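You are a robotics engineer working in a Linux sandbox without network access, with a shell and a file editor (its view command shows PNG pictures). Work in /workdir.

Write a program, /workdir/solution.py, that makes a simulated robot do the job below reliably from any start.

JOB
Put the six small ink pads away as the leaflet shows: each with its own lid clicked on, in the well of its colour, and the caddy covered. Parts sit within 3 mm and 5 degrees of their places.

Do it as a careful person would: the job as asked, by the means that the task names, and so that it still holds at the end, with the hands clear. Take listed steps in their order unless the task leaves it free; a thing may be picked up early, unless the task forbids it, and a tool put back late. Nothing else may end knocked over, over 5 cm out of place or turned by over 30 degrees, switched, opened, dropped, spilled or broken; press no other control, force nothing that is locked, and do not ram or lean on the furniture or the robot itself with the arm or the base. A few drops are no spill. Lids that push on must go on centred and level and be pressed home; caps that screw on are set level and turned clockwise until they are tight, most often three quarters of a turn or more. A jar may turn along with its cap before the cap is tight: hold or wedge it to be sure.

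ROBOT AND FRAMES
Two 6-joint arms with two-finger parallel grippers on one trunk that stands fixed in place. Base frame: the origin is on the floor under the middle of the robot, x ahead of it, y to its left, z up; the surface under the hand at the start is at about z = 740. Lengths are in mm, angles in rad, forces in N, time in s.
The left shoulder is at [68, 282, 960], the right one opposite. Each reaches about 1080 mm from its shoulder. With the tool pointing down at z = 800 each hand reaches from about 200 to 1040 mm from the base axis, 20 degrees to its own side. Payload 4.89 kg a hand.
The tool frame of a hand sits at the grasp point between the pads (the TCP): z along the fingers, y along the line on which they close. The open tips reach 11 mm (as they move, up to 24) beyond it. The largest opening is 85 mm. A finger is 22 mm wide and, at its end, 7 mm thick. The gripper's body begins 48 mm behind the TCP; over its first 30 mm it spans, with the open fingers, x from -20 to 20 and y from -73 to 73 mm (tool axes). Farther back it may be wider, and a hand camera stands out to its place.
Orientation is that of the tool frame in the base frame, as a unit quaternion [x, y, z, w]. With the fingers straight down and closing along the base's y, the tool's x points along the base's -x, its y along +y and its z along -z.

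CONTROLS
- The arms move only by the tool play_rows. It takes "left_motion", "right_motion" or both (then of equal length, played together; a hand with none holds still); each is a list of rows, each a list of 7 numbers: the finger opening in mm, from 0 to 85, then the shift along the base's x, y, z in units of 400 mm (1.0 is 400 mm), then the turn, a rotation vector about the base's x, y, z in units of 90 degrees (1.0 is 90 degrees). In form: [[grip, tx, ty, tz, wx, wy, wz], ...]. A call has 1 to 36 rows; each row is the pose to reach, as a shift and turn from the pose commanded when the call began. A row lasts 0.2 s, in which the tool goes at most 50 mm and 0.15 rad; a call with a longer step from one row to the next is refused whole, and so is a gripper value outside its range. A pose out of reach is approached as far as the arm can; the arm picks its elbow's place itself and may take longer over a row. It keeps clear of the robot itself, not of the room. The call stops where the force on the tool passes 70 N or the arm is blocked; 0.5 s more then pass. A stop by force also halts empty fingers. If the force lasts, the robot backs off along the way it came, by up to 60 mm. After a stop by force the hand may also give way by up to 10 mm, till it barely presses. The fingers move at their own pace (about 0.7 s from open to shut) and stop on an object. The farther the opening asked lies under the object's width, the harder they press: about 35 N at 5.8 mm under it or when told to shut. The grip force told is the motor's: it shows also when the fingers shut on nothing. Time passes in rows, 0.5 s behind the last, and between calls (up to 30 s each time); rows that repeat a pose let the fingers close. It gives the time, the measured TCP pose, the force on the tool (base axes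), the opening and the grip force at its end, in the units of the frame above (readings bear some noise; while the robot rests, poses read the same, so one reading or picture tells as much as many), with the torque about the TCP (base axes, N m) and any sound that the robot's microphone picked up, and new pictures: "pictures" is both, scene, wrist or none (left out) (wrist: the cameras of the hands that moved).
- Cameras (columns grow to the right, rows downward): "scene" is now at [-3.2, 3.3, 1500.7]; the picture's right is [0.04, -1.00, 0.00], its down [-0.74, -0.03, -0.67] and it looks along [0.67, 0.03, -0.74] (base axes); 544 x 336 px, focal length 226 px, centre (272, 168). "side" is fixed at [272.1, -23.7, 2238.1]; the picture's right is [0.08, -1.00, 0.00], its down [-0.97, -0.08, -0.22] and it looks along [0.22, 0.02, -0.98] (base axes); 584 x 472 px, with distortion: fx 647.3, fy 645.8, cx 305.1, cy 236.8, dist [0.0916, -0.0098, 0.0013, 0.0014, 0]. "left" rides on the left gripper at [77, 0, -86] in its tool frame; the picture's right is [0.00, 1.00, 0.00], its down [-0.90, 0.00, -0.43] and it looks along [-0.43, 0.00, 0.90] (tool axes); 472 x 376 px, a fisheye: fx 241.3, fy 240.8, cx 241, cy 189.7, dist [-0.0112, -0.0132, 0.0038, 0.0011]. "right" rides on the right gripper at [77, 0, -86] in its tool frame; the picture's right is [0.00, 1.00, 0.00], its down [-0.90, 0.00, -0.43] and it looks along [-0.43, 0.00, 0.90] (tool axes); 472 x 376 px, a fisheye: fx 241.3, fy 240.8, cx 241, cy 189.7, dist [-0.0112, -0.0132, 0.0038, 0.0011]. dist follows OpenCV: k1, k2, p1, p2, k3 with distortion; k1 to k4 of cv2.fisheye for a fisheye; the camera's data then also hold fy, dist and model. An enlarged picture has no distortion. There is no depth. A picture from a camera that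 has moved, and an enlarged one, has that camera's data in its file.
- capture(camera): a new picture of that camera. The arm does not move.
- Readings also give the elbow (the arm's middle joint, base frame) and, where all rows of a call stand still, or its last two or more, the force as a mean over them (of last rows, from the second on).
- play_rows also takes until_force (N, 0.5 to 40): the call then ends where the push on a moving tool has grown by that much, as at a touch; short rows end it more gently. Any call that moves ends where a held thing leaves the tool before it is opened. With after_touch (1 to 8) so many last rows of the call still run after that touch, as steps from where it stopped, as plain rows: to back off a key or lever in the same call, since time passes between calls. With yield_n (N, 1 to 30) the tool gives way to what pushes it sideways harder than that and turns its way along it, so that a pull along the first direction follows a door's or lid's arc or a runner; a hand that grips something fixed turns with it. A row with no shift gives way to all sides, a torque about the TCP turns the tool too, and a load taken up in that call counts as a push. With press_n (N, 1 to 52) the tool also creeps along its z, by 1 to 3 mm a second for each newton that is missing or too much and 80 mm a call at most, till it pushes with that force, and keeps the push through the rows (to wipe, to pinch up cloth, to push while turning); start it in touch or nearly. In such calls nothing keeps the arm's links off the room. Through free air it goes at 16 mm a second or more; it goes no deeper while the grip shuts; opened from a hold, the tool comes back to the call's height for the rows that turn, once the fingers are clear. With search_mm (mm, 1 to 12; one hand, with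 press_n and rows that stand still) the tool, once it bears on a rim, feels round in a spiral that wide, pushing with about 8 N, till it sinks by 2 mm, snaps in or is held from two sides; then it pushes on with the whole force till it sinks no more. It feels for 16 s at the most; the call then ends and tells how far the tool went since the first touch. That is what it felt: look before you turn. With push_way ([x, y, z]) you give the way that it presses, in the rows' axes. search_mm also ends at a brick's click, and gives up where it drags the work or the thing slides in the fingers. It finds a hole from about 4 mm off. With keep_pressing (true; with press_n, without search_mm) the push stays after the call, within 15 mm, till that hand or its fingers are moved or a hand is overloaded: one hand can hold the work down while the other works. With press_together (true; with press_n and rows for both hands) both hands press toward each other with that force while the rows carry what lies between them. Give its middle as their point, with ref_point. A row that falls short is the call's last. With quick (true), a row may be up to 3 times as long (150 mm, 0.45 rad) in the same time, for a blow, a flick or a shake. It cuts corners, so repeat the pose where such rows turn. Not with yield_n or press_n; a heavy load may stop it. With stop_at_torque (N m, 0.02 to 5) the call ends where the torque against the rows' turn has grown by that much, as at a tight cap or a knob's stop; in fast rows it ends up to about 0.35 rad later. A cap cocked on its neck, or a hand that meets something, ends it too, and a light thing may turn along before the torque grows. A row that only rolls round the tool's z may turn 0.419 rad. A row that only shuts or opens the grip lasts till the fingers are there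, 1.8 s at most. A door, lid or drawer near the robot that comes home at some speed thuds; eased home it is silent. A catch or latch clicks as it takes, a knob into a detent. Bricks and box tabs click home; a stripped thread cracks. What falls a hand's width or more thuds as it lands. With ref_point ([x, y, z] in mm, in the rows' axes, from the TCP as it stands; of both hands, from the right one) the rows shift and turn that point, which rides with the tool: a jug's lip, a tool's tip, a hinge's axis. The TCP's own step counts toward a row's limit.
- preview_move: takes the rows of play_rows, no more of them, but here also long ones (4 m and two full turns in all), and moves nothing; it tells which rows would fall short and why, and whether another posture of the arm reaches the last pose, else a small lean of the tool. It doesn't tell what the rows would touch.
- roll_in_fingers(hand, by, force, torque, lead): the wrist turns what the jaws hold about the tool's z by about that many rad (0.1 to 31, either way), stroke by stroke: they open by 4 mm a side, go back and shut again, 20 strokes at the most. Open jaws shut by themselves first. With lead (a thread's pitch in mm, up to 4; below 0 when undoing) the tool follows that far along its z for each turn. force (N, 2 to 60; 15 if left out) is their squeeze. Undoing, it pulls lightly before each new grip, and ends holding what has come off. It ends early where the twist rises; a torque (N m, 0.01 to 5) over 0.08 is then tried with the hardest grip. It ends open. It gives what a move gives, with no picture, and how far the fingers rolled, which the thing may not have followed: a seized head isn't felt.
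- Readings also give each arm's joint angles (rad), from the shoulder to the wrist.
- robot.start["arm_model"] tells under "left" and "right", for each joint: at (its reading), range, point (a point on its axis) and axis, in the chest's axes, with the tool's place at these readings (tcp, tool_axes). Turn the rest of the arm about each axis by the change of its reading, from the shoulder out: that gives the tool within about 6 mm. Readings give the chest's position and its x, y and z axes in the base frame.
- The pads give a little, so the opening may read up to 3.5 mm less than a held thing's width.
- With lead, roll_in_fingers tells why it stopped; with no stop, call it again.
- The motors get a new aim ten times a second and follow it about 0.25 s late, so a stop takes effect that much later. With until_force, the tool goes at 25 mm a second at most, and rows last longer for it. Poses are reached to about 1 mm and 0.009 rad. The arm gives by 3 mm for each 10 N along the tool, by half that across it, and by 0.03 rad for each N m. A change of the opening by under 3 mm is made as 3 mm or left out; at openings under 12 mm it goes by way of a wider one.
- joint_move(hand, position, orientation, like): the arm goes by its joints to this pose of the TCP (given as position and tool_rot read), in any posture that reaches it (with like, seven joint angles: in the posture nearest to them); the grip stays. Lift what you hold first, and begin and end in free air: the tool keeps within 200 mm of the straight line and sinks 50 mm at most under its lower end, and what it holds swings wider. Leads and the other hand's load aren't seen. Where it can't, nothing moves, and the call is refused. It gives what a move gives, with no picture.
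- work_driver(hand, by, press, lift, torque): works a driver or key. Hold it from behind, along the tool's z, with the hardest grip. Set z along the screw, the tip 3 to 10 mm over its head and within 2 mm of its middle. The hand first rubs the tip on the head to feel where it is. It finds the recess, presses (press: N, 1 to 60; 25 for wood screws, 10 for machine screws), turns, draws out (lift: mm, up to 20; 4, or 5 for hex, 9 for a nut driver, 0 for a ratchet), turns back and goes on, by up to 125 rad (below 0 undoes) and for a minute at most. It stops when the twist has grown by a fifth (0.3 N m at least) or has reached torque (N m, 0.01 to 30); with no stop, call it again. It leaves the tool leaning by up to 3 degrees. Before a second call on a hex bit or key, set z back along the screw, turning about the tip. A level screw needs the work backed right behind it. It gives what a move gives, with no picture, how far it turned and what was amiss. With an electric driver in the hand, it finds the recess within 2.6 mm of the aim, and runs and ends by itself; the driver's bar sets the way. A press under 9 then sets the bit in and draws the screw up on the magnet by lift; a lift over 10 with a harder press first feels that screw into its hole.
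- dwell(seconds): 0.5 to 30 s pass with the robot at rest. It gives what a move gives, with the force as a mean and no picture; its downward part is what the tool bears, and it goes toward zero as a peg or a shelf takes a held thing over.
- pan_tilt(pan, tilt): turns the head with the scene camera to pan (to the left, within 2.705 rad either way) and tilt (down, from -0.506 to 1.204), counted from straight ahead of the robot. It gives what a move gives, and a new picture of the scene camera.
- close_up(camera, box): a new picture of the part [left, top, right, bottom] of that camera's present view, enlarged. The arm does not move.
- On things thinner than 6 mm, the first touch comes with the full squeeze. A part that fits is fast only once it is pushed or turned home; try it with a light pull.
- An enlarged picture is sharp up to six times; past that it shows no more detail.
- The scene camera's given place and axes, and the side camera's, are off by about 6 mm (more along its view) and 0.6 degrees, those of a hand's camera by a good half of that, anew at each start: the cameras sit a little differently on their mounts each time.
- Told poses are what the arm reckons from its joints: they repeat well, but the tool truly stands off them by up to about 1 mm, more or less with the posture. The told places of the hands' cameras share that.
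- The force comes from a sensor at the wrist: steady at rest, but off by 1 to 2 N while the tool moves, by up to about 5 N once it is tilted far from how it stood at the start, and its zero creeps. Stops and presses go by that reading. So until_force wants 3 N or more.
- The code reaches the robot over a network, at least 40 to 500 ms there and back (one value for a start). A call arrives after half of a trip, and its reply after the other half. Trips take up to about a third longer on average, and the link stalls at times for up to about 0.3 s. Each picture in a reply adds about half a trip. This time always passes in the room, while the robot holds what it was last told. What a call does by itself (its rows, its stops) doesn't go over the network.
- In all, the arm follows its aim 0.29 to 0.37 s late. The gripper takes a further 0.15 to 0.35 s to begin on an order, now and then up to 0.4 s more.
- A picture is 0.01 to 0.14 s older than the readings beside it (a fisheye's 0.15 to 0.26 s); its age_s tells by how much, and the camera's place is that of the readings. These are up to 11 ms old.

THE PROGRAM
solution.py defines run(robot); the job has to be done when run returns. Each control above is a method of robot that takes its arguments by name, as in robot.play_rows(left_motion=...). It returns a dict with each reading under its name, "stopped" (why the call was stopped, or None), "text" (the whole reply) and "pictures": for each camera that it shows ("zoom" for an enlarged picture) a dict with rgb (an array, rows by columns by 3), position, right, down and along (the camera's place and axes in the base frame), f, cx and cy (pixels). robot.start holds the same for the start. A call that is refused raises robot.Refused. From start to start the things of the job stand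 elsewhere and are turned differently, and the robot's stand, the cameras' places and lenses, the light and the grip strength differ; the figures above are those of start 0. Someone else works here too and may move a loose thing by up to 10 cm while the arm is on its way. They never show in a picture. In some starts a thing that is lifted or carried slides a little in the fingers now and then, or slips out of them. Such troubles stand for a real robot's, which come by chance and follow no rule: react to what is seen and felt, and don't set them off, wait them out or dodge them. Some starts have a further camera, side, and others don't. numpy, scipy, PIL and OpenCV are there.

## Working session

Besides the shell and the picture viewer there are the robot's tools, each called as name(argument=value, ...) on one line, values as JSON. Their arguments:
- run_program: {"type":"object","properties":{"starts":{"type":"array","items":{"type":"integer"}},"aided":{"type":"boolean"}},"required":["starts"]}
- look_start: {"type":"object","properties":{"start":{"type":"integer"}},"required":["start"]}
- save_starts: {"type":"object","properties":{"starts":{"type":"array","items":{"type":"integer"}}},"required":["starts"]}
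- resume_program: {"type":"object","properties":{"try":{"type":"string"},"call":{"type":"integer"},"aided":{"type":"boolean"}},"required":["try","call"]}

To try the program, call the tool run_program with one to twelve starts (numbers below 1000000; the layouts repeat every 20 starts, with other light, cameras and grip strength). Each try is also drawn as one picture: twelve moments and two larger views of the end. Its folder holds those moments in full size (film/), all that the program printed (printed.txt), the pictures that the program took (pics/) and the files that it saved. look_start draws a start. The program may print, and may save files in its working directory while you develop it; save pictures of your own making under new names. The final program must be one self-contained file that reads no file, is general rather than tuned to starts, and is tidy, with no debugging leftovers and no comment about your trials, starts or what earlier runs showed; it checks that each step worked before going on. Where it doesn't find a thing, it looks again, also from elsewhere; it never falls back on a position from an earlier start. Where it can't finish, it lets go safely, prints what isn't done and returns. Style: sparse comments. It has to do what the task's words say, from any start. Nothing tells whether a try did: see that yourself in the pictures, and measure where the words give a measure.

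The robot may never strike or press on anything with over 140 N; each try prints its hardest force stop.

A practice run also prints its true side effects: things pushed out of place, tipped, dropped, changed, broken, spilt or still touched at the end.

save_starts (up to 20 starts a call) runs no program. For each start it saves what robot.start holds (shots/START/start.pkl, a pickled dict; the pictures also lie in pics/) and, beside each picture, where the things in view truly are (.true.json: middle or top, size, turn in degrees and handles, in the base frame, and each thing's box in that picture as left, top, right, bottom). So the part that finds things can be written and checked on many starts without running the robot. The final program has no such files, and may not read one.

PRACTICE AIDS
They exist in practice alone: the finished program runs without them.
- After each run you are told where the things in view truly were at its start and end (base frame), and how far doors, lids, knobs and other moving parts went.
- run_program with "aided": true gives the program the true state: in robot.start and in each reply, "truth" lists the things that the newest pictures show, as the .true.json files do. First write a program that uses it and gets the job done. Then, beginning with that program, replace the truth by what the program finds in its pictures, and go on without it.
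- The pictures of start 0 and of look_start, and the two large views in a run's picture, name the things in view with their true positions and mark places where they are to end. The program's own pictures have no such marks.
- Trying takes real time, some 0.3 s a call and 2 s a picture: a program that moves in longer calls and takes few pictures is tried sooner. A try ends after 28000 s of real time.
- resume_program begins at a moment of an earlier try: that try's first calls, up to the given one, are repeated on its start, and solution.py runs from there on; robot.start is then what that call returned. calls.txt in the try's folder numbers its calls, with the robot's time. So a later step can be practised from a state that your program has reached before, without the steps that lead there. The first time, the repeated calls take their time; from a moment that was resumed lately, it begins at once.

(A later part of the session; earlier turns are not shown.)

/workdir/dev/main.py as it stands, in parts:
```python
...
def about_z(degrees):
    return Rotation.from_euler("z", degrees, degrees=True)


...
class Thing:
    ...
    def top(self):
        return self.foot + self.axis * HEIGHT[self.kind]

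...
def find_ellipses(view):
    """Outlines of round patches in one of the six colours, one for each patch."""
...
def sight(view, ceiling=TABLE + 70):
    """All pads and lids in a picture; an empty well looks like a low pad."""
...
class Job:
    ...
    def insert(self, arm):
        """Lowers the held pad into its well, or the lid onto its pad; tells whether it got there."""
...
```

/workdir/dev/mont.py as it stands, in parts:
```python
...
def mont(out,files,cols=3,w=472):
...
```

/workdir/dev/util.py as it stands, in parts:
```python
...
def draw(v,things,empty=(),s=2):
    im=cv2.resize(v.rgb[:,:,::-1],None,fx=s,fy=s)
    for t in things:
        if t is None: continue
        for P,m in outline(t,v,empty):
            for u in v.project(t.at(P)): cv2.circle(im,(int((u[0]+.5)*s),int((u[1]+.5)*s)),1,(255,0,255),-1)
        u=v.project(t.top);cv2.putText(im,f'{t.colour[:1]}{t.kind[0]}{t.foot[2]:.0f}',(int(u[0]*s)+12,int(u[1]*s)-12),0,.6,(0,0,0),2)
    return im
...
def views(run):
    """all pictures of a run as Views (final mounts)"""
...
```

run_program(starts=[1,2,3,4,5,6], aided=true)

```text
start 1: the program ran to its end; ended at 682 s after 399 calls; force stops 0; side effects: none; picture: runs/014_start1/film.png
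truly, at the start (base frame, mm): ink caddy middle [870.0, 0.0, 768.0], turned -90.0 degrees; small ink pad middle [772.0, 246.0, 759.0], turned -18.0 degrees; small ink pad middle [896.0, 210.0, 759.0], turned 43.0 degrees; small ink pad middle [970.0, 329.0, 759.0], turned -115.0 degrees; small ink pad middle [833.0, 200.0, 759.0], turned -96.0 degrees; small ink pad middle [820.0, 366.0, 759.0], turned 100.0 degrees; small ink pad middle [608.0, 123.0, 751.0], turned 166.0 degrees; caddy cover middle [880.0, -275.0, 764.0], turned -90.0 degrees; small ink lid middle [572.0, -7.0, 746.0], turned 18.0 degrees; small ink lid middle [705.0, 389.0, 754.0], turned 71.0 degrees; small ink lid middle [646.0, -225.0, 754.0], turned -102.0 degrees; small ink lid middle [629.0, -331.0, 751.0], turned 133.0 degrees; small ink lid middle [755.0, -308.0, 754.0], turned 136.0 degrees; small ink lid middle [695.0, -155.0, 754.0], turned 95.0 degrees; brown project board middle [810.0, 0.0, 744.0], turned -90.0 degrees
truly, at the end (base frame, mm): ink caddy middle [869.0, 0.0, 768.0], turned -90.0 degrees; small ink pad middle [902.0, 64.0, 765.0], turned -16.0 degrees; small ink pad middle [901.0, 0.0, 765.0], turned 46.0 degrees; small ink pad middle [901.0, -64.0, 765.0], turned -150.0 degrees; small ink pad middle [835.0, 63.0, 765.0], turned -96.0 degrees; small ink pad middle [835.0, 0.0, 765.0], turned 100.0 degrees; small ink pad middle [836.0, -65.0, 765.0], turned 167.0 degrees; caddy cover middle [870.0, 0.0, 799.0], turned -90.0 degrees; small ink lid middle [902.0, 64.0, 775.0], turned 25.0 degrees; small ink lid middle [901.0, 0.0, 775.0], turned 77.0 degrees; small ink lid middle [901.0, -64.0, 775.0], turned -82.0 degrees; small ink lid middle [835.0, 63.0,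 775.0], turned 133.0 degrees; small ink lid middle [835.0, 0.0, 775.0], turned 154.0 degrees; small ink lid middle [836.0, -65.0, 775.0], turned 99.0 degrees; folded teal t-shirt middle [745.0, -582.0, 771.0], turned -89.0 degrees; folded teal t-shirt middle [748.0, -578.0, 750.0], turned -91.0 degrees

start 2: the program ran to its end; ended at 902 s after 551 calls; force stops 0; side effects: none; picture: runs/014_start2/film.png
truly, at the start (base frame, mm): ink caddy middle [770.0, 0.0, 768.0], turned -90.0 degrees; small ink pad middle [716.0, 437.0, 757.0], turned -178.0 degrees; small ink pad middle [710.0, 233.0, 759.0], turned 66.0 degrees; small ink pad middle [807.0, 377.0, 759.0], turned -25.0 degrees; small ink pad middle [736.0, 165.0, 759.0], turned -95.0 degrees; small ink pad middle [765.0, 310.0, 759.0], turned 155.0 degrees; small ink pad middle [558.0, 334.0, 759.0], turned 68.0 degrees; caddy cover middle [780.0, -275.0, 764.0], turned -90.0 degrees; small ink lid middle [531.0, -34.0, 752.0], turned 1.0 degrees; small ink lid middle [531.0, -155.0, 751.0], turned 82.0 degrees; small ink lid middle [571.0, -396.0, 754.0], turned 173.0 degrees; small ink lid middle [438.0, -213.0, 746.0], turned -9.0 degrees; small ink lid middle [642.0, -411.0, 754.0], turned 157.0 degrees; small ink lid middle [586.0, -294.0, 754.0], turned 103.0 degrees; brown project board middle [710.0, 0.0, 744.0], turned -90.0 degrees
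truly, at the end (base frame, mm): ink caddy middle [769.0, 0.0, 768.0], turned -90.0 degrees; small ink pad middle [801.0, 63.0, 765.0], turned 94.0 degrees; small ink pad middle [801.0, 0.0, 765.0], turned 66.0 degrees; small ink pad middle [801.0, -64.0, 765.0], turned -25.0 degrees; small ink pad middle [736.0, 64.0, 765.0], turned -44.0 degrees; small ink pad middle [735.0, 0.0, 765.0], turned 154.0 degrees; small ink pad middle [735.0, -64.0, 765.0], turned 66.0 degrees; caddy cover middle [770.0, -1.0, 799.0], turned -90.0 degrees; small ink lid middle [801.0, 63.0, 775.0], turned 0.0 degrees; small ink lid middle [801.0, 0.0, 775.0], turned 82.0 degrees; small ink lid middle [801.0, -64.0, 775.0], turned 173.0 degrees; small ink lid middle [736.0, 64.0, 775.0], turned -7.0 degrees; small ink lid middle [735.0, 0.0, 775.0], turned 157.0 degrees; small ink lid middle [735.0, -64.0, 775.0], turned 80.0 degrees; folded teal t-shirt middle [645.0, -582.0, 771.0], turned -89.0 degrees; folded teal t-shirt middle [648.0, -578.0, 750.0], turned -91.0 degrees

start 3: the program ran to its end; ended at 487 s after 367 calls; force stops 0; side effects: none; picture: runs/014_start3/film.png
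truly, at the start (base frame, mm): ink caddy middle [822.0, 0.0, 768.0], turned -90.0 degrees; small ink pad middle [835.0, 422.0, 759.0], turned -174.0 degrees; small ink pad middle [727.0, 173.0, 759.0], turned -54.0 degrees; small ink pad middle [930.0, 312.0, 759.0], turned 72.0 degrees; small ink pad middle [806.0, 174.0, 759.0], turned 125.0 degrees; small ink pad middle [783.0, 247.0, 759.0], turned 10.0 degrees; small ink pad middle [599.0, 325.0, 759.0], turned 64.0 degrees; caddy cover middle [832.0, -275.0, 764.0], turned -90.0 degrees; small ink lid middle [589.0, -332.0, 753.0], turned 85.0 degrees; small ink lid middle [621.0, 158.0, 754.0], turned -168.0 degrees; small ink lid middle [581.0, -149.0, 751.0], turned 6.0 degrees; small ink lid middle [554.0, -83.0, 746.0], turned 85.0 degrees; small ink lid middle [671.0, -253.0, 754.0], turned -135.0 degrees; small ink lid middle [531.0, 128.0, 746.0], turned -137.0 degrees; brown project board middle [761.0, -1.0, 744.0], turned -90.0 degrees
truly, at the end (base frame, mm): ink caddy middle [822.0, -1.0, 768.0], turned -90.0 degrees; small ink pad middle [853.0, 64.0, 765.0], turned -173.0 degrees; small ink pad middle [854.0, 0.0, 765.0], turned -57.0 degrees; small ink pad middle [855.0, -64.0, 765.0], turned 70.0 degrees; small ink pad middle [788.0, 64.0, 765.0], turned 125.0 degrees; small ink pad middle [788.0, 0.0, 765.0], turned 10.0 degrees; small ink pad middle [790.0, -65.0, 765.0], turned 63.0 degrees; caddy cover middle [821.0, 0.0, 799.0], turned -90.0 degrees; small ink lid middle [853.0, 64.0, 775.0], turned 81.0 degrees; small ink lid middle [854.0, 0.0, 775.0], turned -169.0 degrees; small ink lid middle [855.0, -64.0, 775.0], turned 2.0 degrees; small ink lid middle [788.0, 64.0, 775.0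], turned 82.0 degrees; small ink lid middle [788.0, 0.0, 775.0], turned -132.0 degrees; small ink lid middle [790.0, -65.0, 775.0], turned -135.0 degrees; folded teal t-shirt middle [695.0, -582.0, 771.0], turned -89.0 degrees; folded teal t-shirt middle [698.0, -578.0, 750.0], turned -91.0 degrees

start 4: the program ran to its end; ended at 473 s after 321 calls; force stops 0; side effects: none; picture: runs/014_start4/film.png
truly, at the start (base frame, mm): ink caddy middle [820.0, -50.0, 768.0], turned -90.0 degrees; small ink pad middle [881.0, 209.0, 759.0], turned 139.0 degrees; small ink pad middle [809.0, 144.0, 759.0], turned 32.0 degrees; small ink pad middle [810.0, 387.0, 757.0], turned 30.0 degrees; small ink pad middle [738.0, 159.0, 759.0], turned -170.0 degrees; small ink pad middle [747.0, 387.0, 758.0], turned -82.0 degrees; small ink pad middle [616.0, 154.0, 759.0], turned 176.0 degrees; caddy cover middle [793.0, -308.0, 764.0], turned 83.0 degrees; small ink lid middle [545.0, -360.0, 746.0], turned -133.0 degrees; small ink lid middle [583.0, -94.0, 752.0], turned 53.0 degrees; small ink lid middle [632.0, -18.0, 754.0], turned -78.0 degrees; small ink lid middle [647.0, 84.0, 754.0], turned 120.0 degrees; small ink lid middle [650.0, -410.0, 754.0], turned -90.0 degrees; small ink lid middle [597.0, -276.0, 754.0], turned 75.0 degrees; brown project board middle [760.0, -50.0, 744.0], turned -90.0 degrees; folded teal t-shirt middle [696.0, -632.0, 771.0], turned -89.0 degrees
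truly, at the end (base frame, mm): ink caddy middle [820.0, -50.0, 768.0], turned -90.0 degrees; small ink pad middle [852.0, 15.0, 765.0], turned 137.0 degrees; small ink pad middle [852.0, -49.0, 765.0], turned 32.0 degrees; small ink pad middle [853.0, -113.0, 765.0], turned 81.0 degrees; small ink pad middle [786.0, 14.0, 765.0], turned -171.0 degrees; small ink pad middle [786.0, -49.0, 765.0], turned 9.0 degrees; small ink pad middle [786.0, -113.0, 765.0], turned 176.0 degrees; caddy cover middle [820.0, -50.0, 799.0], turned 90.0 degrees; small ink lid middle [852.0, 15.0, 775.0], turned -133.0 degrees; small ink lid middle [852.0, -49.0, 775.0], turned 52.0 degrees; small ink lid middle [853.0, -113.0, 775.0], turned -48.0 degrees; small ink lid middle [786.0, 14.0, 775.0], turned 150.0 degrees; small ink lid middle [786.0, -49.0, 775.0], turned -90.0 degrees; small ink lid middle [786.0, -113.0, 775.0], turned 76.0 degrees; folded teal t-shirt middle [696.0, -632.0, 771.0], turned -89.0 degrees; folded teal t-shirt middle [699.0, -628.0, 750.0], turned -91.0 degrees

start 5: the program ran to its end; ended at 62 s after 35 calls; force stops 0; side effects: none; picture: runs/014_start5/film.png
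truly, at the start (base frame, mm): ink caddy middle [823.0, 96.0, 768.0], turned -90.0 degrees; small ink pad middle [749.0, 373.0, 759.0], turned -7.0 degrees; small ink pad middle [797.0, 274.0, 759.0], turned -97.0 degrees; small ink pad middle [871.0, 532.0, 758.0], turned 131.0 degrees; small ink pad middle [875.0, 276.0, 759.0], turned -90.0 degrees; small ink pad middle [754.0, 489.0, 759.0], turned -19.0 degrees; small ink pad middle [587.0, 444.0, 757.0], turned 85.0 degrees; caddy cover middle [831.0, -179.0, 764.0], turned -90.0 degrees; small ink lid middle [560.0, -243.0, 746.0], turned 118.0 degrees; small ink lid middle [623.0, 291.0, 754.0], turned -114.0 degrees; small ink lid middle [671.0, 98.0, 754.0], turned 74.0 degrees; small ink lid middle [579.0, -97.0, 751.0], turned 56.0 degrees; small ink lid middle [569.0, -18.0, 746.0], turned -92.0 degrees; small ink lid middle [670.0, -148.0, 754.0], turned -106.0 degrees; brown project board middle [763.0, 97.0, 744.0], turned -90.0 degrees
truly, at the end (base frame, mm): ink caddy middle [823.0, 96.0, 768.0], turned -90.0 degrees; small ink pad middle [749.0, 373.0, 759.0], turned -7.0 degrees; small ink pad middle [797.0, 274.0, 759.0], turned -97.0 degrees; small ink pad middle [871.0, 532.0, 758.0], turned 131.0 degrees; small ink pad middle [875.0, 276.0, 759.0], turned -90.0 degrees; small ink pad middle [754.0, 489.0, 759.0], turned -19.0 degrees; small ink pad middle [587.0, 444.0, 757.0], turned 85.0 degrees; caddy cover middle [831.0, -179.0, 764.0], turned -90.0 degrees; small ink lid middle [560.0, -243.0, 746.0], turned 118.0 degrees; small ink lid middle [623.0, 291.0, 754.0], turned -114.0 degrees; small ink lid middle [671.0, 98.0, 754.0], turned 74.0 degrees; small ink lid middle [579.0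, -97.0, 751.0], turned 56.0 degrees; small ink lid middle [569.0, -18.0, 746.0], turned -92.0 degrees; small ink lid middle [670.0, -148.0, 754.0], turned -106.0 degrees; folded teal t-shirt middle [695.0, -482.0, 771.0], turned -89.0 degrees; folded teal t-shirt middle [698.0, -478.0, 750.0], turned -91.0 degrees
Not finished: the caddy isn't to be seen clearly

start 6: the program ran to its end; ended at 541 s after 286 calls; force stops 0; side effects: none; picture: runs/014_start6/film.png
truly, at the start (base frame, mm): ink caddy middle [689.0, 72.0, 768.0], turned -89.0 degrees; small ink pad middle [666.0, 343.0, 759.0], turned 31.0 degrees; small ink pad middle [639.0, 279.0, 759.0], turned -81.0 degrees; small ink pad middle [686.0, 412.0, 759.0], turned 141.0 degrees; small ink pad middle [711.0, 255.0, 759.0], turned 86.0 degrees; small ink pad middle [822.0, 312.0, 759.0], turned 45.0 degrees; small ink pad middle [574.0, 372.0, 759.0], turned -179.0 degrees; caddy cover middle [730.0, -225.0, 764.0], turned -90.0 degrees; small ink lid middle [608.0, -355.0, 754.0], turned -21.0 degrees; small ink lid middle [529.0, 48.0, 754.0], turned -83.0 degrees; small ink lid middle [365.0, 24.0, 746.0], turned -171.0 degrees; small ink lid middle [548.0, -217.0, 754.0], turned -138.0 degrees; small ink lid middle [414.0, -231.0, 746.0], turned -31.0 degrees; small ink lid middle [503.0, 205.0, 754.0], turned 108.0 degrees; brown project board middle [660.0, 50.0, 744.0], turned -90.0 degrees
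truly, at the end (base frame, mm): ink caddy middle [689.0, 72.0, 768.0], turned -89.0 degrees; small ink pad middle [720.0, 136.0, 765.0], turned 31.0 degrees; small ink pad middle [721.0, 72.0, 765.0], turned -81.0 degrees; small ink pad middle [722.0, 7.0, 765.0], turned 131.0 degrees; small ink pad middle [654.0, 135.0, 765.0], turned 86.0 degrees; small ink pad middle [655.0, 71.0, 765.0], turned 46.0 degrees; small ink pad middle [656.0, 7.0, 765.0], turned -178.0 degrees; caddy cover middle [689.0, 71.0, 799.0], turned -89.0 degrees; small ink lid middle [720.0, 136.0, 775.0], turned -21.0 degrees; small ink lid middle [721.0, 72.0, 775.0], turned -80.0 degrees; small ink lid middle [722.0, 7.0, 775.0], turned -143.0 degrees; small ink lid middle [654.0, 135.0, 775.0], turned -138.0 degrees; small ink lid middle [655.0, 71.0, 775.0], turned -31.0 degrees; small ink lid middle [656.0, 7.0, 775.0], turned 108.0 degrees; folded teal t-shirt middle [595.0, -532.0, 771.0], turned -89.0 degrees; folded teal t-shirt middle [598.0, -528.0, 750.0], turned -91.0 degrees
```

```bash
cd /workdir && cat runs/014_start5/debug.txt; echo; for s in 1 2 3 4 6; do echo "== $s"; grep -E "mount|touch|pressed|snag|set down|^[a-z]+ (pad|lid)|cover" runs/014_start$s/debug.txt | sed -E 's/\[[0-9]+\]//g; s/ +/ /g' | awk '/^[a-z]* (pad|lid|cover)$/{printf "\n%s:",$0;next}{printf "%s;",$0}' | sed -E 's/touch /T/g; s/ for \[[^]]*\]//g; s/yaw (-?[0-9]+) (l|r)[a-z]*/\1\2/g; s/pressed \[ *[-0-9.]+ +[-0-9.]+ +([-0-9.]+) *\] sank [-0-9.]+ snapped (.)[a-z]*/P\1\2/g'; echo; done; cat runs/014_start*/printed.txt
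```

```text
   [0]   [1]   [2]   [3]   [4]   [5]   [6]   [7]   [8]   [9]   [10]   [11]   [12]   [13]   [14]   [15]
== 1
 left mount [-1.43, -0.96, 2.21, 5.04, 4.63, 5.05] caddy [ 8.699e+02 -1.000e-01 7.542e+02] -0.2 share 0.90; right mount [4.82, -0.21, -7.52, 4.68, -2.4, -0.25] caddy [869.6 1.2 755. ] 0.3 share 0.93; cover likeness 1.00;map cover [ 879. -275. 748.] 0;
purple pad: T[ 0.39 -0.37 -0.4 ] 0r;
blue pad: T[-0.07 0.14 -0.55] 0l;
green pad: T[ 0.07 -0.31 -0.85] 0l;
yellow pad: T[ 0.24 0.29 -0.16] -35l;
orange pad: T[ 0.44 -0.3 -0.88] 0l;
red pad: T[ 0.26 0.08 -1.19] 0l;
purple lid: T[ 0.23 -0.18 0.61] 0l; P20.F; P24.8T;
blue lid: T[0.15 0.1 1.92] 0r; P23.1T;
green lid: T[0.1 0.57 1.46] 0r; P25.3T;
yellow lid: T[0.58 0.3 1.37] 0r; P12.8T;
orange lid: T[0.89 0.2 0.75] 0l; P20.5T;
red lid: T[ 0.6 -0.07 0.47] 0l; P18.3F; P25.6T;
 cover: cover at [ 879.7 -274.6 748.1] yaw 0.1 tilt 0.0; caddy [8.686e+02 5.000e-01 7.545e+02] yaw 0.4; T[-0.05 1.02 2.98] yaw -0.015585952836588035 right; T[ 0.18 -0.28 4.87] yaw -0.015585952836588035 right; T[-0.45 0.85 2.56] yaw -0.015585952836588035 right; T[-0.52 0.27 4.25] yaw 0.2800213744075535 right; T[0.71 0.4 4.76] yaw 0.2800213744075535 right; T[-0.73 -1.37 4.65] yaw 0.2800213744075535 right; T[-0.96 -0.22 5.59] yaw 0.31072934538218533 right; T[0.84 0.37 4.59] yaw 0.31072934538218533 right; T[ 1.19 -0.35 5.69] yaw 0.31072934538218533 right; T[-1.24 0.33 4.41] yaw 0.7020674656228181 right; T[ 0.48 -0.01 4.9 ] yaw 0.7020674656228181 right; T[-0.06 -1.01 5.51] yaw 0.7020674656228181 right; set down cover at [ 880.1 -274.5 748.8];
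 cover: cover at [ 880.3 -276.3 748.5] yaw -0.2 tilt 0.0; caddy [8.687e+02 5.000e-01 7.544e+02] yaw 0.4; T[-0.18 0.12 0.43] yaw 0.7549129161858588 right; cover off [ 0.5 -0.1 -0.2] tilt 0.0;
== 2
 left mount [2.03, 1.25, 0.5, -0.33, 1.81, 4.98] caddy [7.701e+02 3.000e-01 7.544e+02] -0.0 share 0.88; right mount [2.49, 4.55, 4.92, 5.93, 3.4, -6.52] caddy [7.705e+02 2.000e-01 7.549e+02] -0.0 share 0.89; cover likeness 1.00;map cover [ 780. -276. 747.] 0;
purple pad: T[-0.2 0.13 -0.78] 0l;
blue pad: T[-0.2 -0.21 -0.55] 0l;
green pad: T[-0.34 0.07 -1.03] 0l;
yellow pad: T[-0.08 0.02 -0.4 ] 0l;
orange pad: T[-0.04 0.35 -0.84] 0l;
red pad: T[ 0.51 0.52 -2.52] 0l;
purple lid: T[ 0.7 -0.02 0.97] 0r; P20.1T;
blue lid: T[-0.02 -0.02 1.1 ] 0r; P17.5T;
green lid: T[ 0.3 -0.15 1.14] 0r; P22.4F; P26.T;
yellow lid: T[-0.52 0.23 1.44] 0r; P17.5T;
orange lid: T[0.2 0.44 1.53] 0r; P12.1T;
red lid: T[0.46 0.42 1.23] 0r; P22.4T;
 cover: cover at [ 780.2 -275.2 748.3] yaw -0.1 tilt 0.0; caddy [780. 0. 754.6] yaw 0.3; T[0.8 0.19 5.34] yaw 0.7865006766205198 right; T[-0.17 0.27 5.13] yaw 0.7865006766205198 right; T[-0.37 0.24 5.14] yaw 0.7865006766205198 right; T[ 0.29 -0.56 6.01] yaw 0.8674920677822797 right; T[-0.7 -0.04 5.11] yaw 0.8674920677822797 right; T[-1.11 0.04 5.4 ] yaw 0.8674920677822797 right; T[ 1.64 -0.49 4.88] yaw 1.0533286367866452 right; T[0.66 0.62 3.38] yaw 1.0533286367866452 right; T[-0.54 -1.06 5.38] yaw 1.0533286367866452 right; T[-2.18 0.09 3.4 ] yaw 0.6800296060524005 right; T[2.3 0.14 3.4 ] yaw 0.6800296060524005 right; T[-0.37 0.76 4.7 ] yaw 0.6800296060524005 right; set down cover at [ 780.1 -275.5 748.1];
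 cover: cover at [ 780.3 -275. 748.3] yaw -0.9 tilt 0.0; caddy [778.5 -0. 754.3] yaw 0.1; T[-0.17 0.31 3.7 ] yaw 0.8450336352512835 right; T[0.53 0.11 3.6 ] yaw 0.8450336352512835 right; T[-0.7 -0.1 3.61] yaw 0.8450336352512835 right; T[ 0.74 -0.09 5.53] yaw 0.7187229734393838 right; T[ 0.44 -0.14 5.74] yaw 0.7187229734393838 right; T[-1.65 0.66 3.92] yaw 0.7187229734393838 right; T[-0.29 -0.42 4.83] yaw 0.7003230166577339 right; T[ 2.01 -0.25 3.13] yaw 0.7003230166577339 right; T[-0.99 -0.11 3.33] yaw 0.7003230166577339 right; T[0.84 0.8 4.91] yaw 0.8840833360428064 right; T[-0.37 0.52 4.71] yaw 0.8840833360428064 right; T[ 1.04 -0.84 4.42] yaw 0.8840833360428064 right; set down cover at [ 780.7 -274.5 748.3];
 cover: cover at [ 780.4 -274.3 748.2] yaw -0.7 tilt 0.0; caddy [781.8 -0. 754.3] yaw 0.3; T[-0.25 0.13 5.74] yaw 1.2168372292423157 right; T[1.05 0.28 5.94] yaw 1.2168372292423157 right; T[ 0.43 -0.23 6.04] yaw 1.2168372292423157 right; T[-0.87 -0.09 3.92] yaw 1.235815021848694 right; T[0.27 0.29 4.73] yaw 1.235815021848694 right; T[-0.28 -1. 3.64] yaw 1.235815021848694 right; T[-1.04 0.72 4.07] yaw 1.2465534648605683 right; T[ 2.15 -0.05 5.07] yaw 1.2465534648605683 right; T[ 1.23 -1.17 5.16] yaw 1.2465534648605683 right; T[-1.83 0.08 3.76] yaw 1.2385644299608458 right; T[0.3 0.75 5.15] yaw 1.2385644299608458 right; T[-1.44 -0.28 3.46] yaw 1.2385644299608458 right; set down cover at [ 780.9 -275. 748.3];
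 cover: cover at [ 780.9 -274.3 748.2] yaw -0.9 tilt 0.0; caddy [ 7.784e+02 -2.000e-01 7.543e+02] yaw -0.1; T[0.29 0.29 5.22] yaw 1.0580611103958688 right; T[-0.42 -0.67 4.92] yaw 1.0580611103958688 right; T[-0.81 0.01 4.02] yaw 1.0580611103958688 right; T[1.06 0.13 3.79] yaw 1.0706635938870477 right; T[ 0.54 -0.78 3.79] yaw 1.0706635938870477 right; T[-0.2 0.83 5.88] yaw 1.0706635938870477 right; T[-1.34 -0.15 3.53] yaw 1.1371578734220833 right; T[ 1.55 -0.31 3.73] yaw 1.1371578734220833 right; T[-0.82 0.74 3.73] yaw 1.1371578734220833 right; T[0.56 1.11 3.89] yaw 1.5573097235751305 right; T[ 0.43 -0.16 3.79] yaw 1.5573097235751305 right; T[-1.77 0.73 3.79] yaw 1.5573097235751305 right; set down cover at [ 781. -273.8 748.6];
 cover: cover at [ 780.8 -274.1 748.1] yaw -1.1 tilt 0.0; caddy [ 7.815e+02 -1.000e-01 7.546e+02] yaw 0.4; T[ 0.07 -0.33 5.01] yaw 1.8390347383247985 right; T[-0.21 0.3 3.5 ] yaw 1.8390347383247985 right; T[0.88 0.07 3.4 ] yaw 1.8390347383247985 right; T[-1.36 0.51 4.51] yaw 1.7296779921408643 right; T[-0.28 -0.23 4.69] yaw 1.7296779921408643 right; T[-0.59 -0.72 5.19] yaw 1.7296779921408643 right; T[1.03 0.92 3.36] yaw 2.128060068358053 right; T[1.22 0.03 4.54] yaw 2.128060068358053 right; T[-1.03 0.1 4.26] yaw 2.128060068358053 right; T[ 0.95 -1.58 6.16] yaw 2.377657439611639 right; T[0.02 0.79 5.18] yaw 2.377657439611639 right; T[-1.36 -0.59 5.89] yaw 2.377657439611639 right; set down cover at [ 781.2 -273.7 748.1];
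 cover: cover at [ 781.2 -276.1 748.2] yaw -2.0 tilt 0.0; caddy [ 7.694e+02 -3.000e-01 7.542e+02] yaw 0.0; T[0.38 0.33 0.52] yaw 2.2072992567076994 right; cover off [ 0.1 -1.6 -0.1] tilt 1.2;
== 3
 left mount [1.86, 3.05, -1.66, 4.92, 2.47, -4.42] caddy [8.219e+02 4.000e-01 7.539e+02] 0.3 share 0.91; right mount [1.48, -0.57, 0.27, -7.4, -3.6, 3.65] caddy [ 8.211e+02 -2.000e-01 7.530e+02] 0.4 share 0.91; cover likeness 1.00;map cover [ 832. -276. 746.] 0;
purple pad: T[0.19 0.23 1.89] 0l;
blue pad: T[-0.26 -0.13 1.52] 0l;
green pad: T[0.03 0.25 0.76] 0l;
yellow pad: T[0.35 0.68 1.3 ] 0l;
orange pad: T[-0.24 -0.17 1.26] 0l;
red pad: T[ 0.77 -0.12 -0.56] 0l;
purple lid: T[-0.08 0.09 2.27] 0l; P24.1F; P26.3T;
blue lid: T[ 0.2 -0.15 2.16] 0l; P18.9T;
green lid: T[-0.08 0.07 2.09] 0l; P24.4T;
yellow lid: T[ 0.2 -0.37 2.19] 0l; P20.3F; P24.8T;
orange lid: T[ 0.22 -0.28 2.55] 0l; T[-0.64 -0.18 2.53] 0l; T[ 0.86 -0.33 2.34] 0l; T[0.18 0.16 2.84] 0l; T[-0.88 0.26 2.53] 0l; T[1.02 0.16 2.63] 0l; T[0. 1.08 2.58] 0l; T[-1.9 -0.12 2.48] 0l; T[-0.6 -0.68 2.58] 0l; T[ 1.67 -0.12 4.57] 0l; T[ 0.92 -0.72 3.07] 0l; T[1.12 0.48 2.77] 0l; T[-0.81 1.34 2.13] 0l; P21.9F; P25.2T;
red lid: T[ 0.42 -0.2 0.75] 0r; P18.7T;
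 cover: cover at [ 832. -276.1 746. ] yaw 0.3 tilt 0.0; caddy [820.7 -1. 751.7] yaw 0.5; T[-0.08 0.02 2.85] yaw 0.07899241217872088 right; T[1.04 0.01 4.14] yaw 0.07899241217872088 right; T[-0.57 -0.19 2.35] yaw 0.07899241217872088 right; T[0.27 0.66 3.95] yaw -0.007095698444800291 right; T[-0.93 0.07 0.25] yaw -0.007095698444800291 right; cover off [-0.6 0.3 -0. ] tilt 0.0;
== 4
 left mount [-1.9, 3.11, 2.56, 0.13, -5.19, 0.39] caddy [820.2 -49.6 753.5] -0.1 share 0.91; right mount [0.42, 1.18, -3.38, -2.97, 1.54, 6.6] caddy [820.1 -50.1 754.4] -0.3 share 0.90; cover likeness 1.00;map cover [ 791. -309. 747.] 0;
purple pad: T[-0.13 0.08 -0.04] 0r;
blue pad: T[ 0.24 -0.22 0.35] 0l;
green pad: T[ 0.29 0.15 -0.94] 0l;
yellow pad: T[0.24 0.13 0.64] -40l;
orange pad: T[ 0.25 0.38 -1.25] 0l;
red pad: T[ 0.73 0.02 -1.78] 0l;
purple lid: T[ 0.24 -0.25 1.54] 0r; P14.9T;
blue lid: T[0.47 0.23 1.02] 0r; P19.T;
green lid: T[0.49 0.22 1.25] 0r; P23.6T;
yellow lid: T[0.3 0.31 1.55] 0r; P14.5T;
orange lid: T[ 0.43 -0.17 1.52] 0r; P26.8T;
red lid: T[ 0.21 -0.06 1.58] 0r; P24.7F; P27.6T;
 cover: cover at [ 793.2 -307.7 748. ] yaw -7.8 tilt 0.0; caddy [819.7 -50. 754.1] yaw -0.2; T[0.48 0.52 0.77] yaw 7.633132104102202 right; cover off [ 0. -0.8 -0. ] tilt 0.0;
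== 6
 left mount [2.54, -2.53, -0.27, -1.94, 2.86, -4.67] caddy [689. 71.6 753.5] 0.9 share 0.93; right mount [3.38, 4.05, -5.1, 2.14, -5.48, -1.5] caddy [688.6 71.1 754.6] 0.7 share 0.90; cover likeness 1.00;map cover [ 729. -227. 747.] 1;
purple pad: T[ 0.39 -0.29 -0.25] 0l;
blue pad: T[-0.1 0.12 -0.54] 0l;
green pad: T[-0.09 0.2 -0.7 ] 0l;
yellow pad: T[ 0.45 -0.42 -0.48] 0l;
orange pad: T[-0.13 0.09 -0.87] 0l;
red pad: T[ 0.11 0.01 -1.47] 0l;
purple lid: T[ 0.55 -0.09 0.41] 0l; P16.3T;
blue lid: T[-0.16 -0.05 0.28] 0l; P17.2T;
green lid: T[0.2 0.13 0.05] 0l; P16.6T;
yellow lid: T[ 0.35 -0.06 0.16] 30l; P24.9F; P24.7T;
orange lid: T[ 0.88 -0.33 0.08] 0l; P24.4T;
red lid: T[0. 0.22 1.69] 0r; P19.5T;
 cover: cover at [ 729.3 -225.8 748.2] yaw -0.1 tilt 0.0; caddy [688. 70.6 754.3] yaw 0.8; T[0.09 0.25 0.5 ] yaw 0.8044752855212636 right; cover off [-0.4 -1.1 -0.5] tilt 0.0;
Not finished: the caddy isn't to be seen clearly
```

```bash
cd /workdir && grep -n -A12 "^ cover" runs/014_start2/debug.txt | head -16; grep -A14 "^ cover" runs/014_start1/debug.txt | head -20; grep -A8 "orange lid$" runs/014_start3/debug.txt; cat dev/mont.py
```

```text
123: cover
124-   [69]   [70]   cover at [ 780.2 -275.2  748.3] yaw -0.1 tilt 0.0; caddy [780.    0.  754.6] yaw 0.3
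125-   shut 25.6
126-   [71]   in hand [-0.32  0.32  0.68] yaw -0.09 tilt 0.6 share 0.91
127-   touch [0.8  0.19 5.34] for [0. 0.] yaw 0.7865006766205198 right
128-   touch [-0.17  0.27  5.13] for [-0.25 -0.  ] yaw 0.7865006766205198 right
129-   touch [-0.37  0.24  5.14] for [-0.75 -0.25] yaw 0.7865006766205198 right
130-   [72]   in hand [ 0.6   0.38 -0.3 ] yaw -0.18 tilt 1.0 share 0.92
131-   touch [ 0.29 -0.56  6.01] for [-0.   -0.75] yaw 0.8674920677822797 right
132-   touch [-0.7  -0.04  5.11] for [-1.25 -0.25] yaw 0.8674920677822797 right
133-   touch [-1.11  0.04  5.4 ] for [-1.5 -0. ] yaw 0.8674920677822797 right
134-   [73]   in hand [ 0.41 -1.49  0.08] yaw 0.05 tilt 1.0 share 0.92
135-   touch [ 1.64 -0.49  4.88] for [ 1.5  -0.25] yaw 1.0533286367866452 right
--
143: cover
144-   [75]   [76]   cover at [ 780.3 -275.   748.3] yaw -0.9 tilt 0.0; caddy [778.5  -0.  754.3] yaw 0.1
 cover
   [86]   [87]   cover at [ 879.7 -274.6  748.1] yaw 0.1 tilt 0.0; caddy [8.686e+02 5.000e-01 7.545e+02] yaw 0.4
   shut 25.5
   [88]   in hand [-0.11  1.2   0.39] yaw 0.20 tilt 1.0 share 0.95
   touch [-0.05  1.02  2.98] for [0. 0.] yaw -0.015585952836588035 right
   touch [ 0.18 -0.28  4.87] for [0. 0.] yaw -0.015585952836588035 right
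   touch [-0.45  0.85  2.56] for [-0.75  0.  ] yaw -0.015585952836588035 right
   [89]   in hand [ 0.21 -0.76  0.06] yaw -0.03 tilt 2.0 share 0.95
   touch [-0.52  0.27  4.25] for [-0.75 -0.25] yaw 0.2800213744075535 right
   touch [0.71 0.4  4.76] for [ 1. -0.] yaw 0.2800213744075535 right
   touch [-0.73 -1.37  4.65] for [-1.  -0.5] yaw 0.2800213744075535 right
   [90]   in hand [-0.12 -0.97 -0.21] yaw -0.17 tilt 1.9 share 0.93
   touch [-0.96 -0.22  5.59] for [-1.25 -0.25] yaw 0.31072934538218533 right
   touch [0.84 0.37 4.59] for [ 1.25 -0.25] yaw 0.31072934538218533 right
   touch [ 1.19 -0.35  5.69] for [ 1.25 -0.5 ] yaw 0.31072934538218533 right
--
 cover
   [92]   [93]   cover at [ 880.3 -276.3  748.5] yaw -0.2 tilt 0.0; caddy [8.687e+02 5.000e-01 7.544e+02] yaw 0.4
   shut 25.5
   [94]   in hand [-0.52 -0.91  0.29] yaw 0.07 tilt 0.2 share 0.93
orange lid
   [60]   saw orange lid at [622.4 158.6 747.4] tilt 0.1 hue 21
   shut 40.1
   [61]   standing [622.08 159.25 747.84]
   [62]   in hand [-0.38  0.89  0.81] tilt 0.4 -> [-0.54  0.96  0.94]
   target off [-1.19 -0.48  0.88] -> [-0.58 -0.5   0.  ]
   touch [ 0.22 -0.28  2.55] for [0. 0.] yaw 0 left
   touch [-0.64 -0.18  2.53] for [-0.5   0.25] yaw 0 left
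   touch [ 0.86 -0.33  2.34] for [0.75 0.25] yaw 0 left
import sys,cv2,numpy as np
def mont(out,files,cols=3,w=472):
    ims=[]
    for f in files:
        im=cv2.imread(f) if isinstance(f,str) else f
        s=w/max(im.shape[:2]); im=cv2.resize(im,None,fx=s,fy=s,interpolation=cv2.INTER_AREA if s<1 else cv2.INTER_CUBIC)
        ims.append((im,f if isinstance(f,str) else ''))
    H=max(i.shape[0] for i,_ in ims);o=[]
    for im,n in ims:
        c=np.zeros((H,w,3),np.uint8);c[:im.shape[0],:im.shape[1]]=im[:H,:w]
        cv2.putText(c,n.split('/')[-1][:-4],(3,14),0,.5,(255,0,255),1);o.append(c)
    while len(o)%cols:o.append(np.zeros_like(o[0]))
    cv2.imwrite(out,np.vstack([np.hstack(o[i:i+cols]) for i in range(0,len(o),cols)]))
if __name__=='__main__':
    mont(sys.argv[1],sys.argv[4:],int(sys.argv[2]),int(sys.argv[3]))
```

```bash
cd /workdir && python - <<'E'
import sys; sys.path.insert(0,'dev')
from util import *
V=views('runs/014_start2')
c=Thing('caddy','',np.array([780,0,754.6]),about_z(.3))
ims=[draw(V[69],[c]),draw(V[70],[]),draw(V[71],[]),draw(views('runs/014_start1')[86],[])]
mont('/tmp/m.png',ims,2,800)
E
```

```text
(no output)
```

View /tmp/m.png

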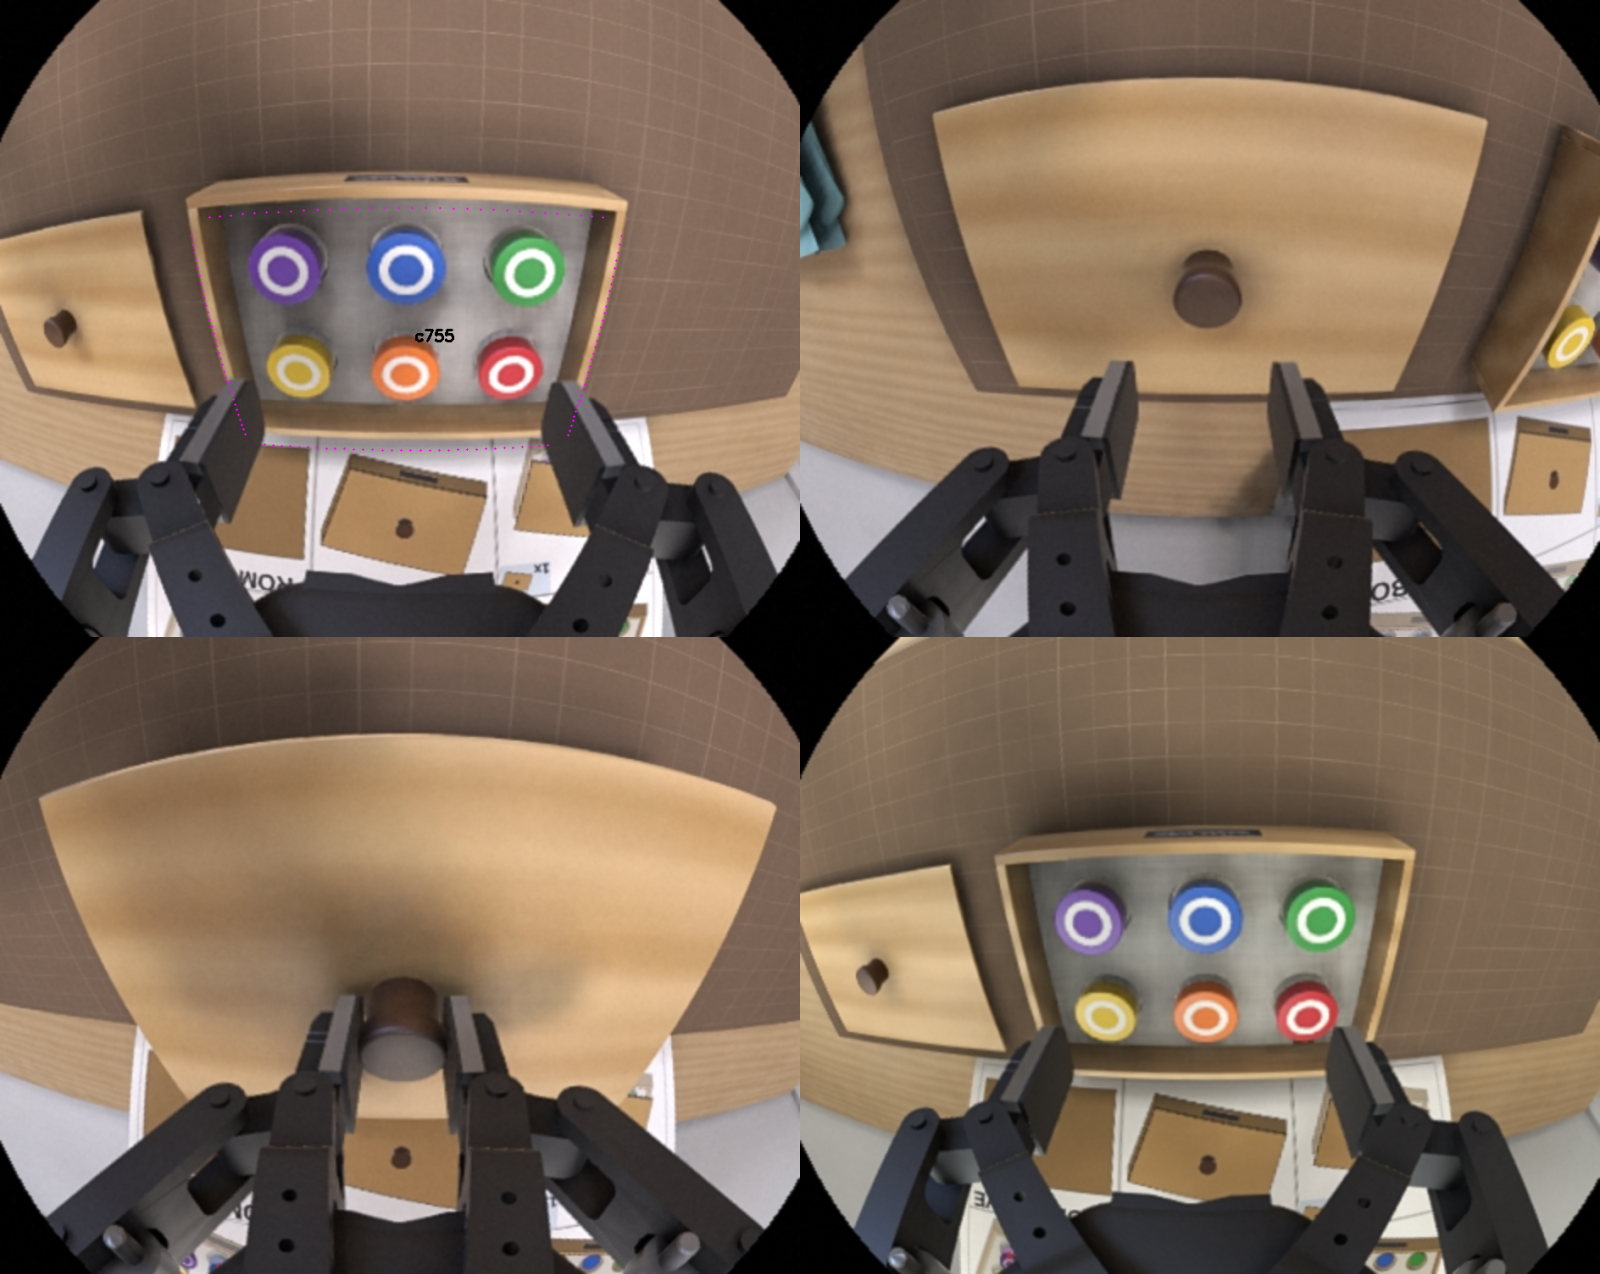

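```bash
cd /workdir
python - <<'E'
import sys; sys.path.insert(0,'dev')
from util import *
V=views('runs/014_start5')
ims=[]
for n in (1,2,3,6):
    v=V[n];S=sight(v);print(n,[(str(t),t.top.round().tolist()) for t in S])
    im=draw(v,S)
    for e in find_ellipses(v): cv2.ellipse(im,((e[0][0]*2+1,e[0][1]*2+1),(e[1][0]*2,e[1][1]*2),e[2]),(0,255,255),1)
    ims.append(im)
mont('/tmp/m.png',ims,2,800)
E
```

```text
1 [('red pad', [748.0, 374.0, 764.0]), ('blue pad', [754.0, 493.0, 762.0]), ('blue pad', [784.0, 104.0, 762.0]), ('orange pad', [804.0, 270.0, 750.0]), ('green lid', [873.0, 276.0, 762.0]), ('orange lid', [621.0, 290.0, 752.0]), ('yellow pad', [841.0, 49.0, 772.0]), ('yellow lid', [670.0, 91.0, 751.0])]
2 [('red pad', [848.0, 158.0, 762.0]), ('yellow pad', [840.0, 35.0, 772.0]), ('orange pad', [845.0, 95.0, 772.0]), ('blue lid', [568.0, -18.0, 752.0]), ('orange pad', [799.0, 278.0, 762.0]), ('purple lid', [669.0, -154.0, 752.0]), ('green lid', [574.0, -99.0, 752.0]), ('orange lid', [621.0, 296.0, 752.0]), ('yellow lid', [669.0, 98.0, 754.0])]
3 [('red pad', [550.0, -216.0, 772.0]), ('blue lid', [567.0, -18.0, 752.0]), ('orange lid', [624.0, 295.0, 752.0])]
6 [('red pad', [850.0, 156.0, 762.0]), ('yellow pad', [843.0, 34.0, 772.0]), ('orange pad', [848.0, 93.0, 772.0]), ('orange pad', [798.0, 276.0, 762.0]), ('yellow lid', [669.0, 96.0, 755.0]), ('orange lid', [620.0, 294.0, 752.0])]
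```

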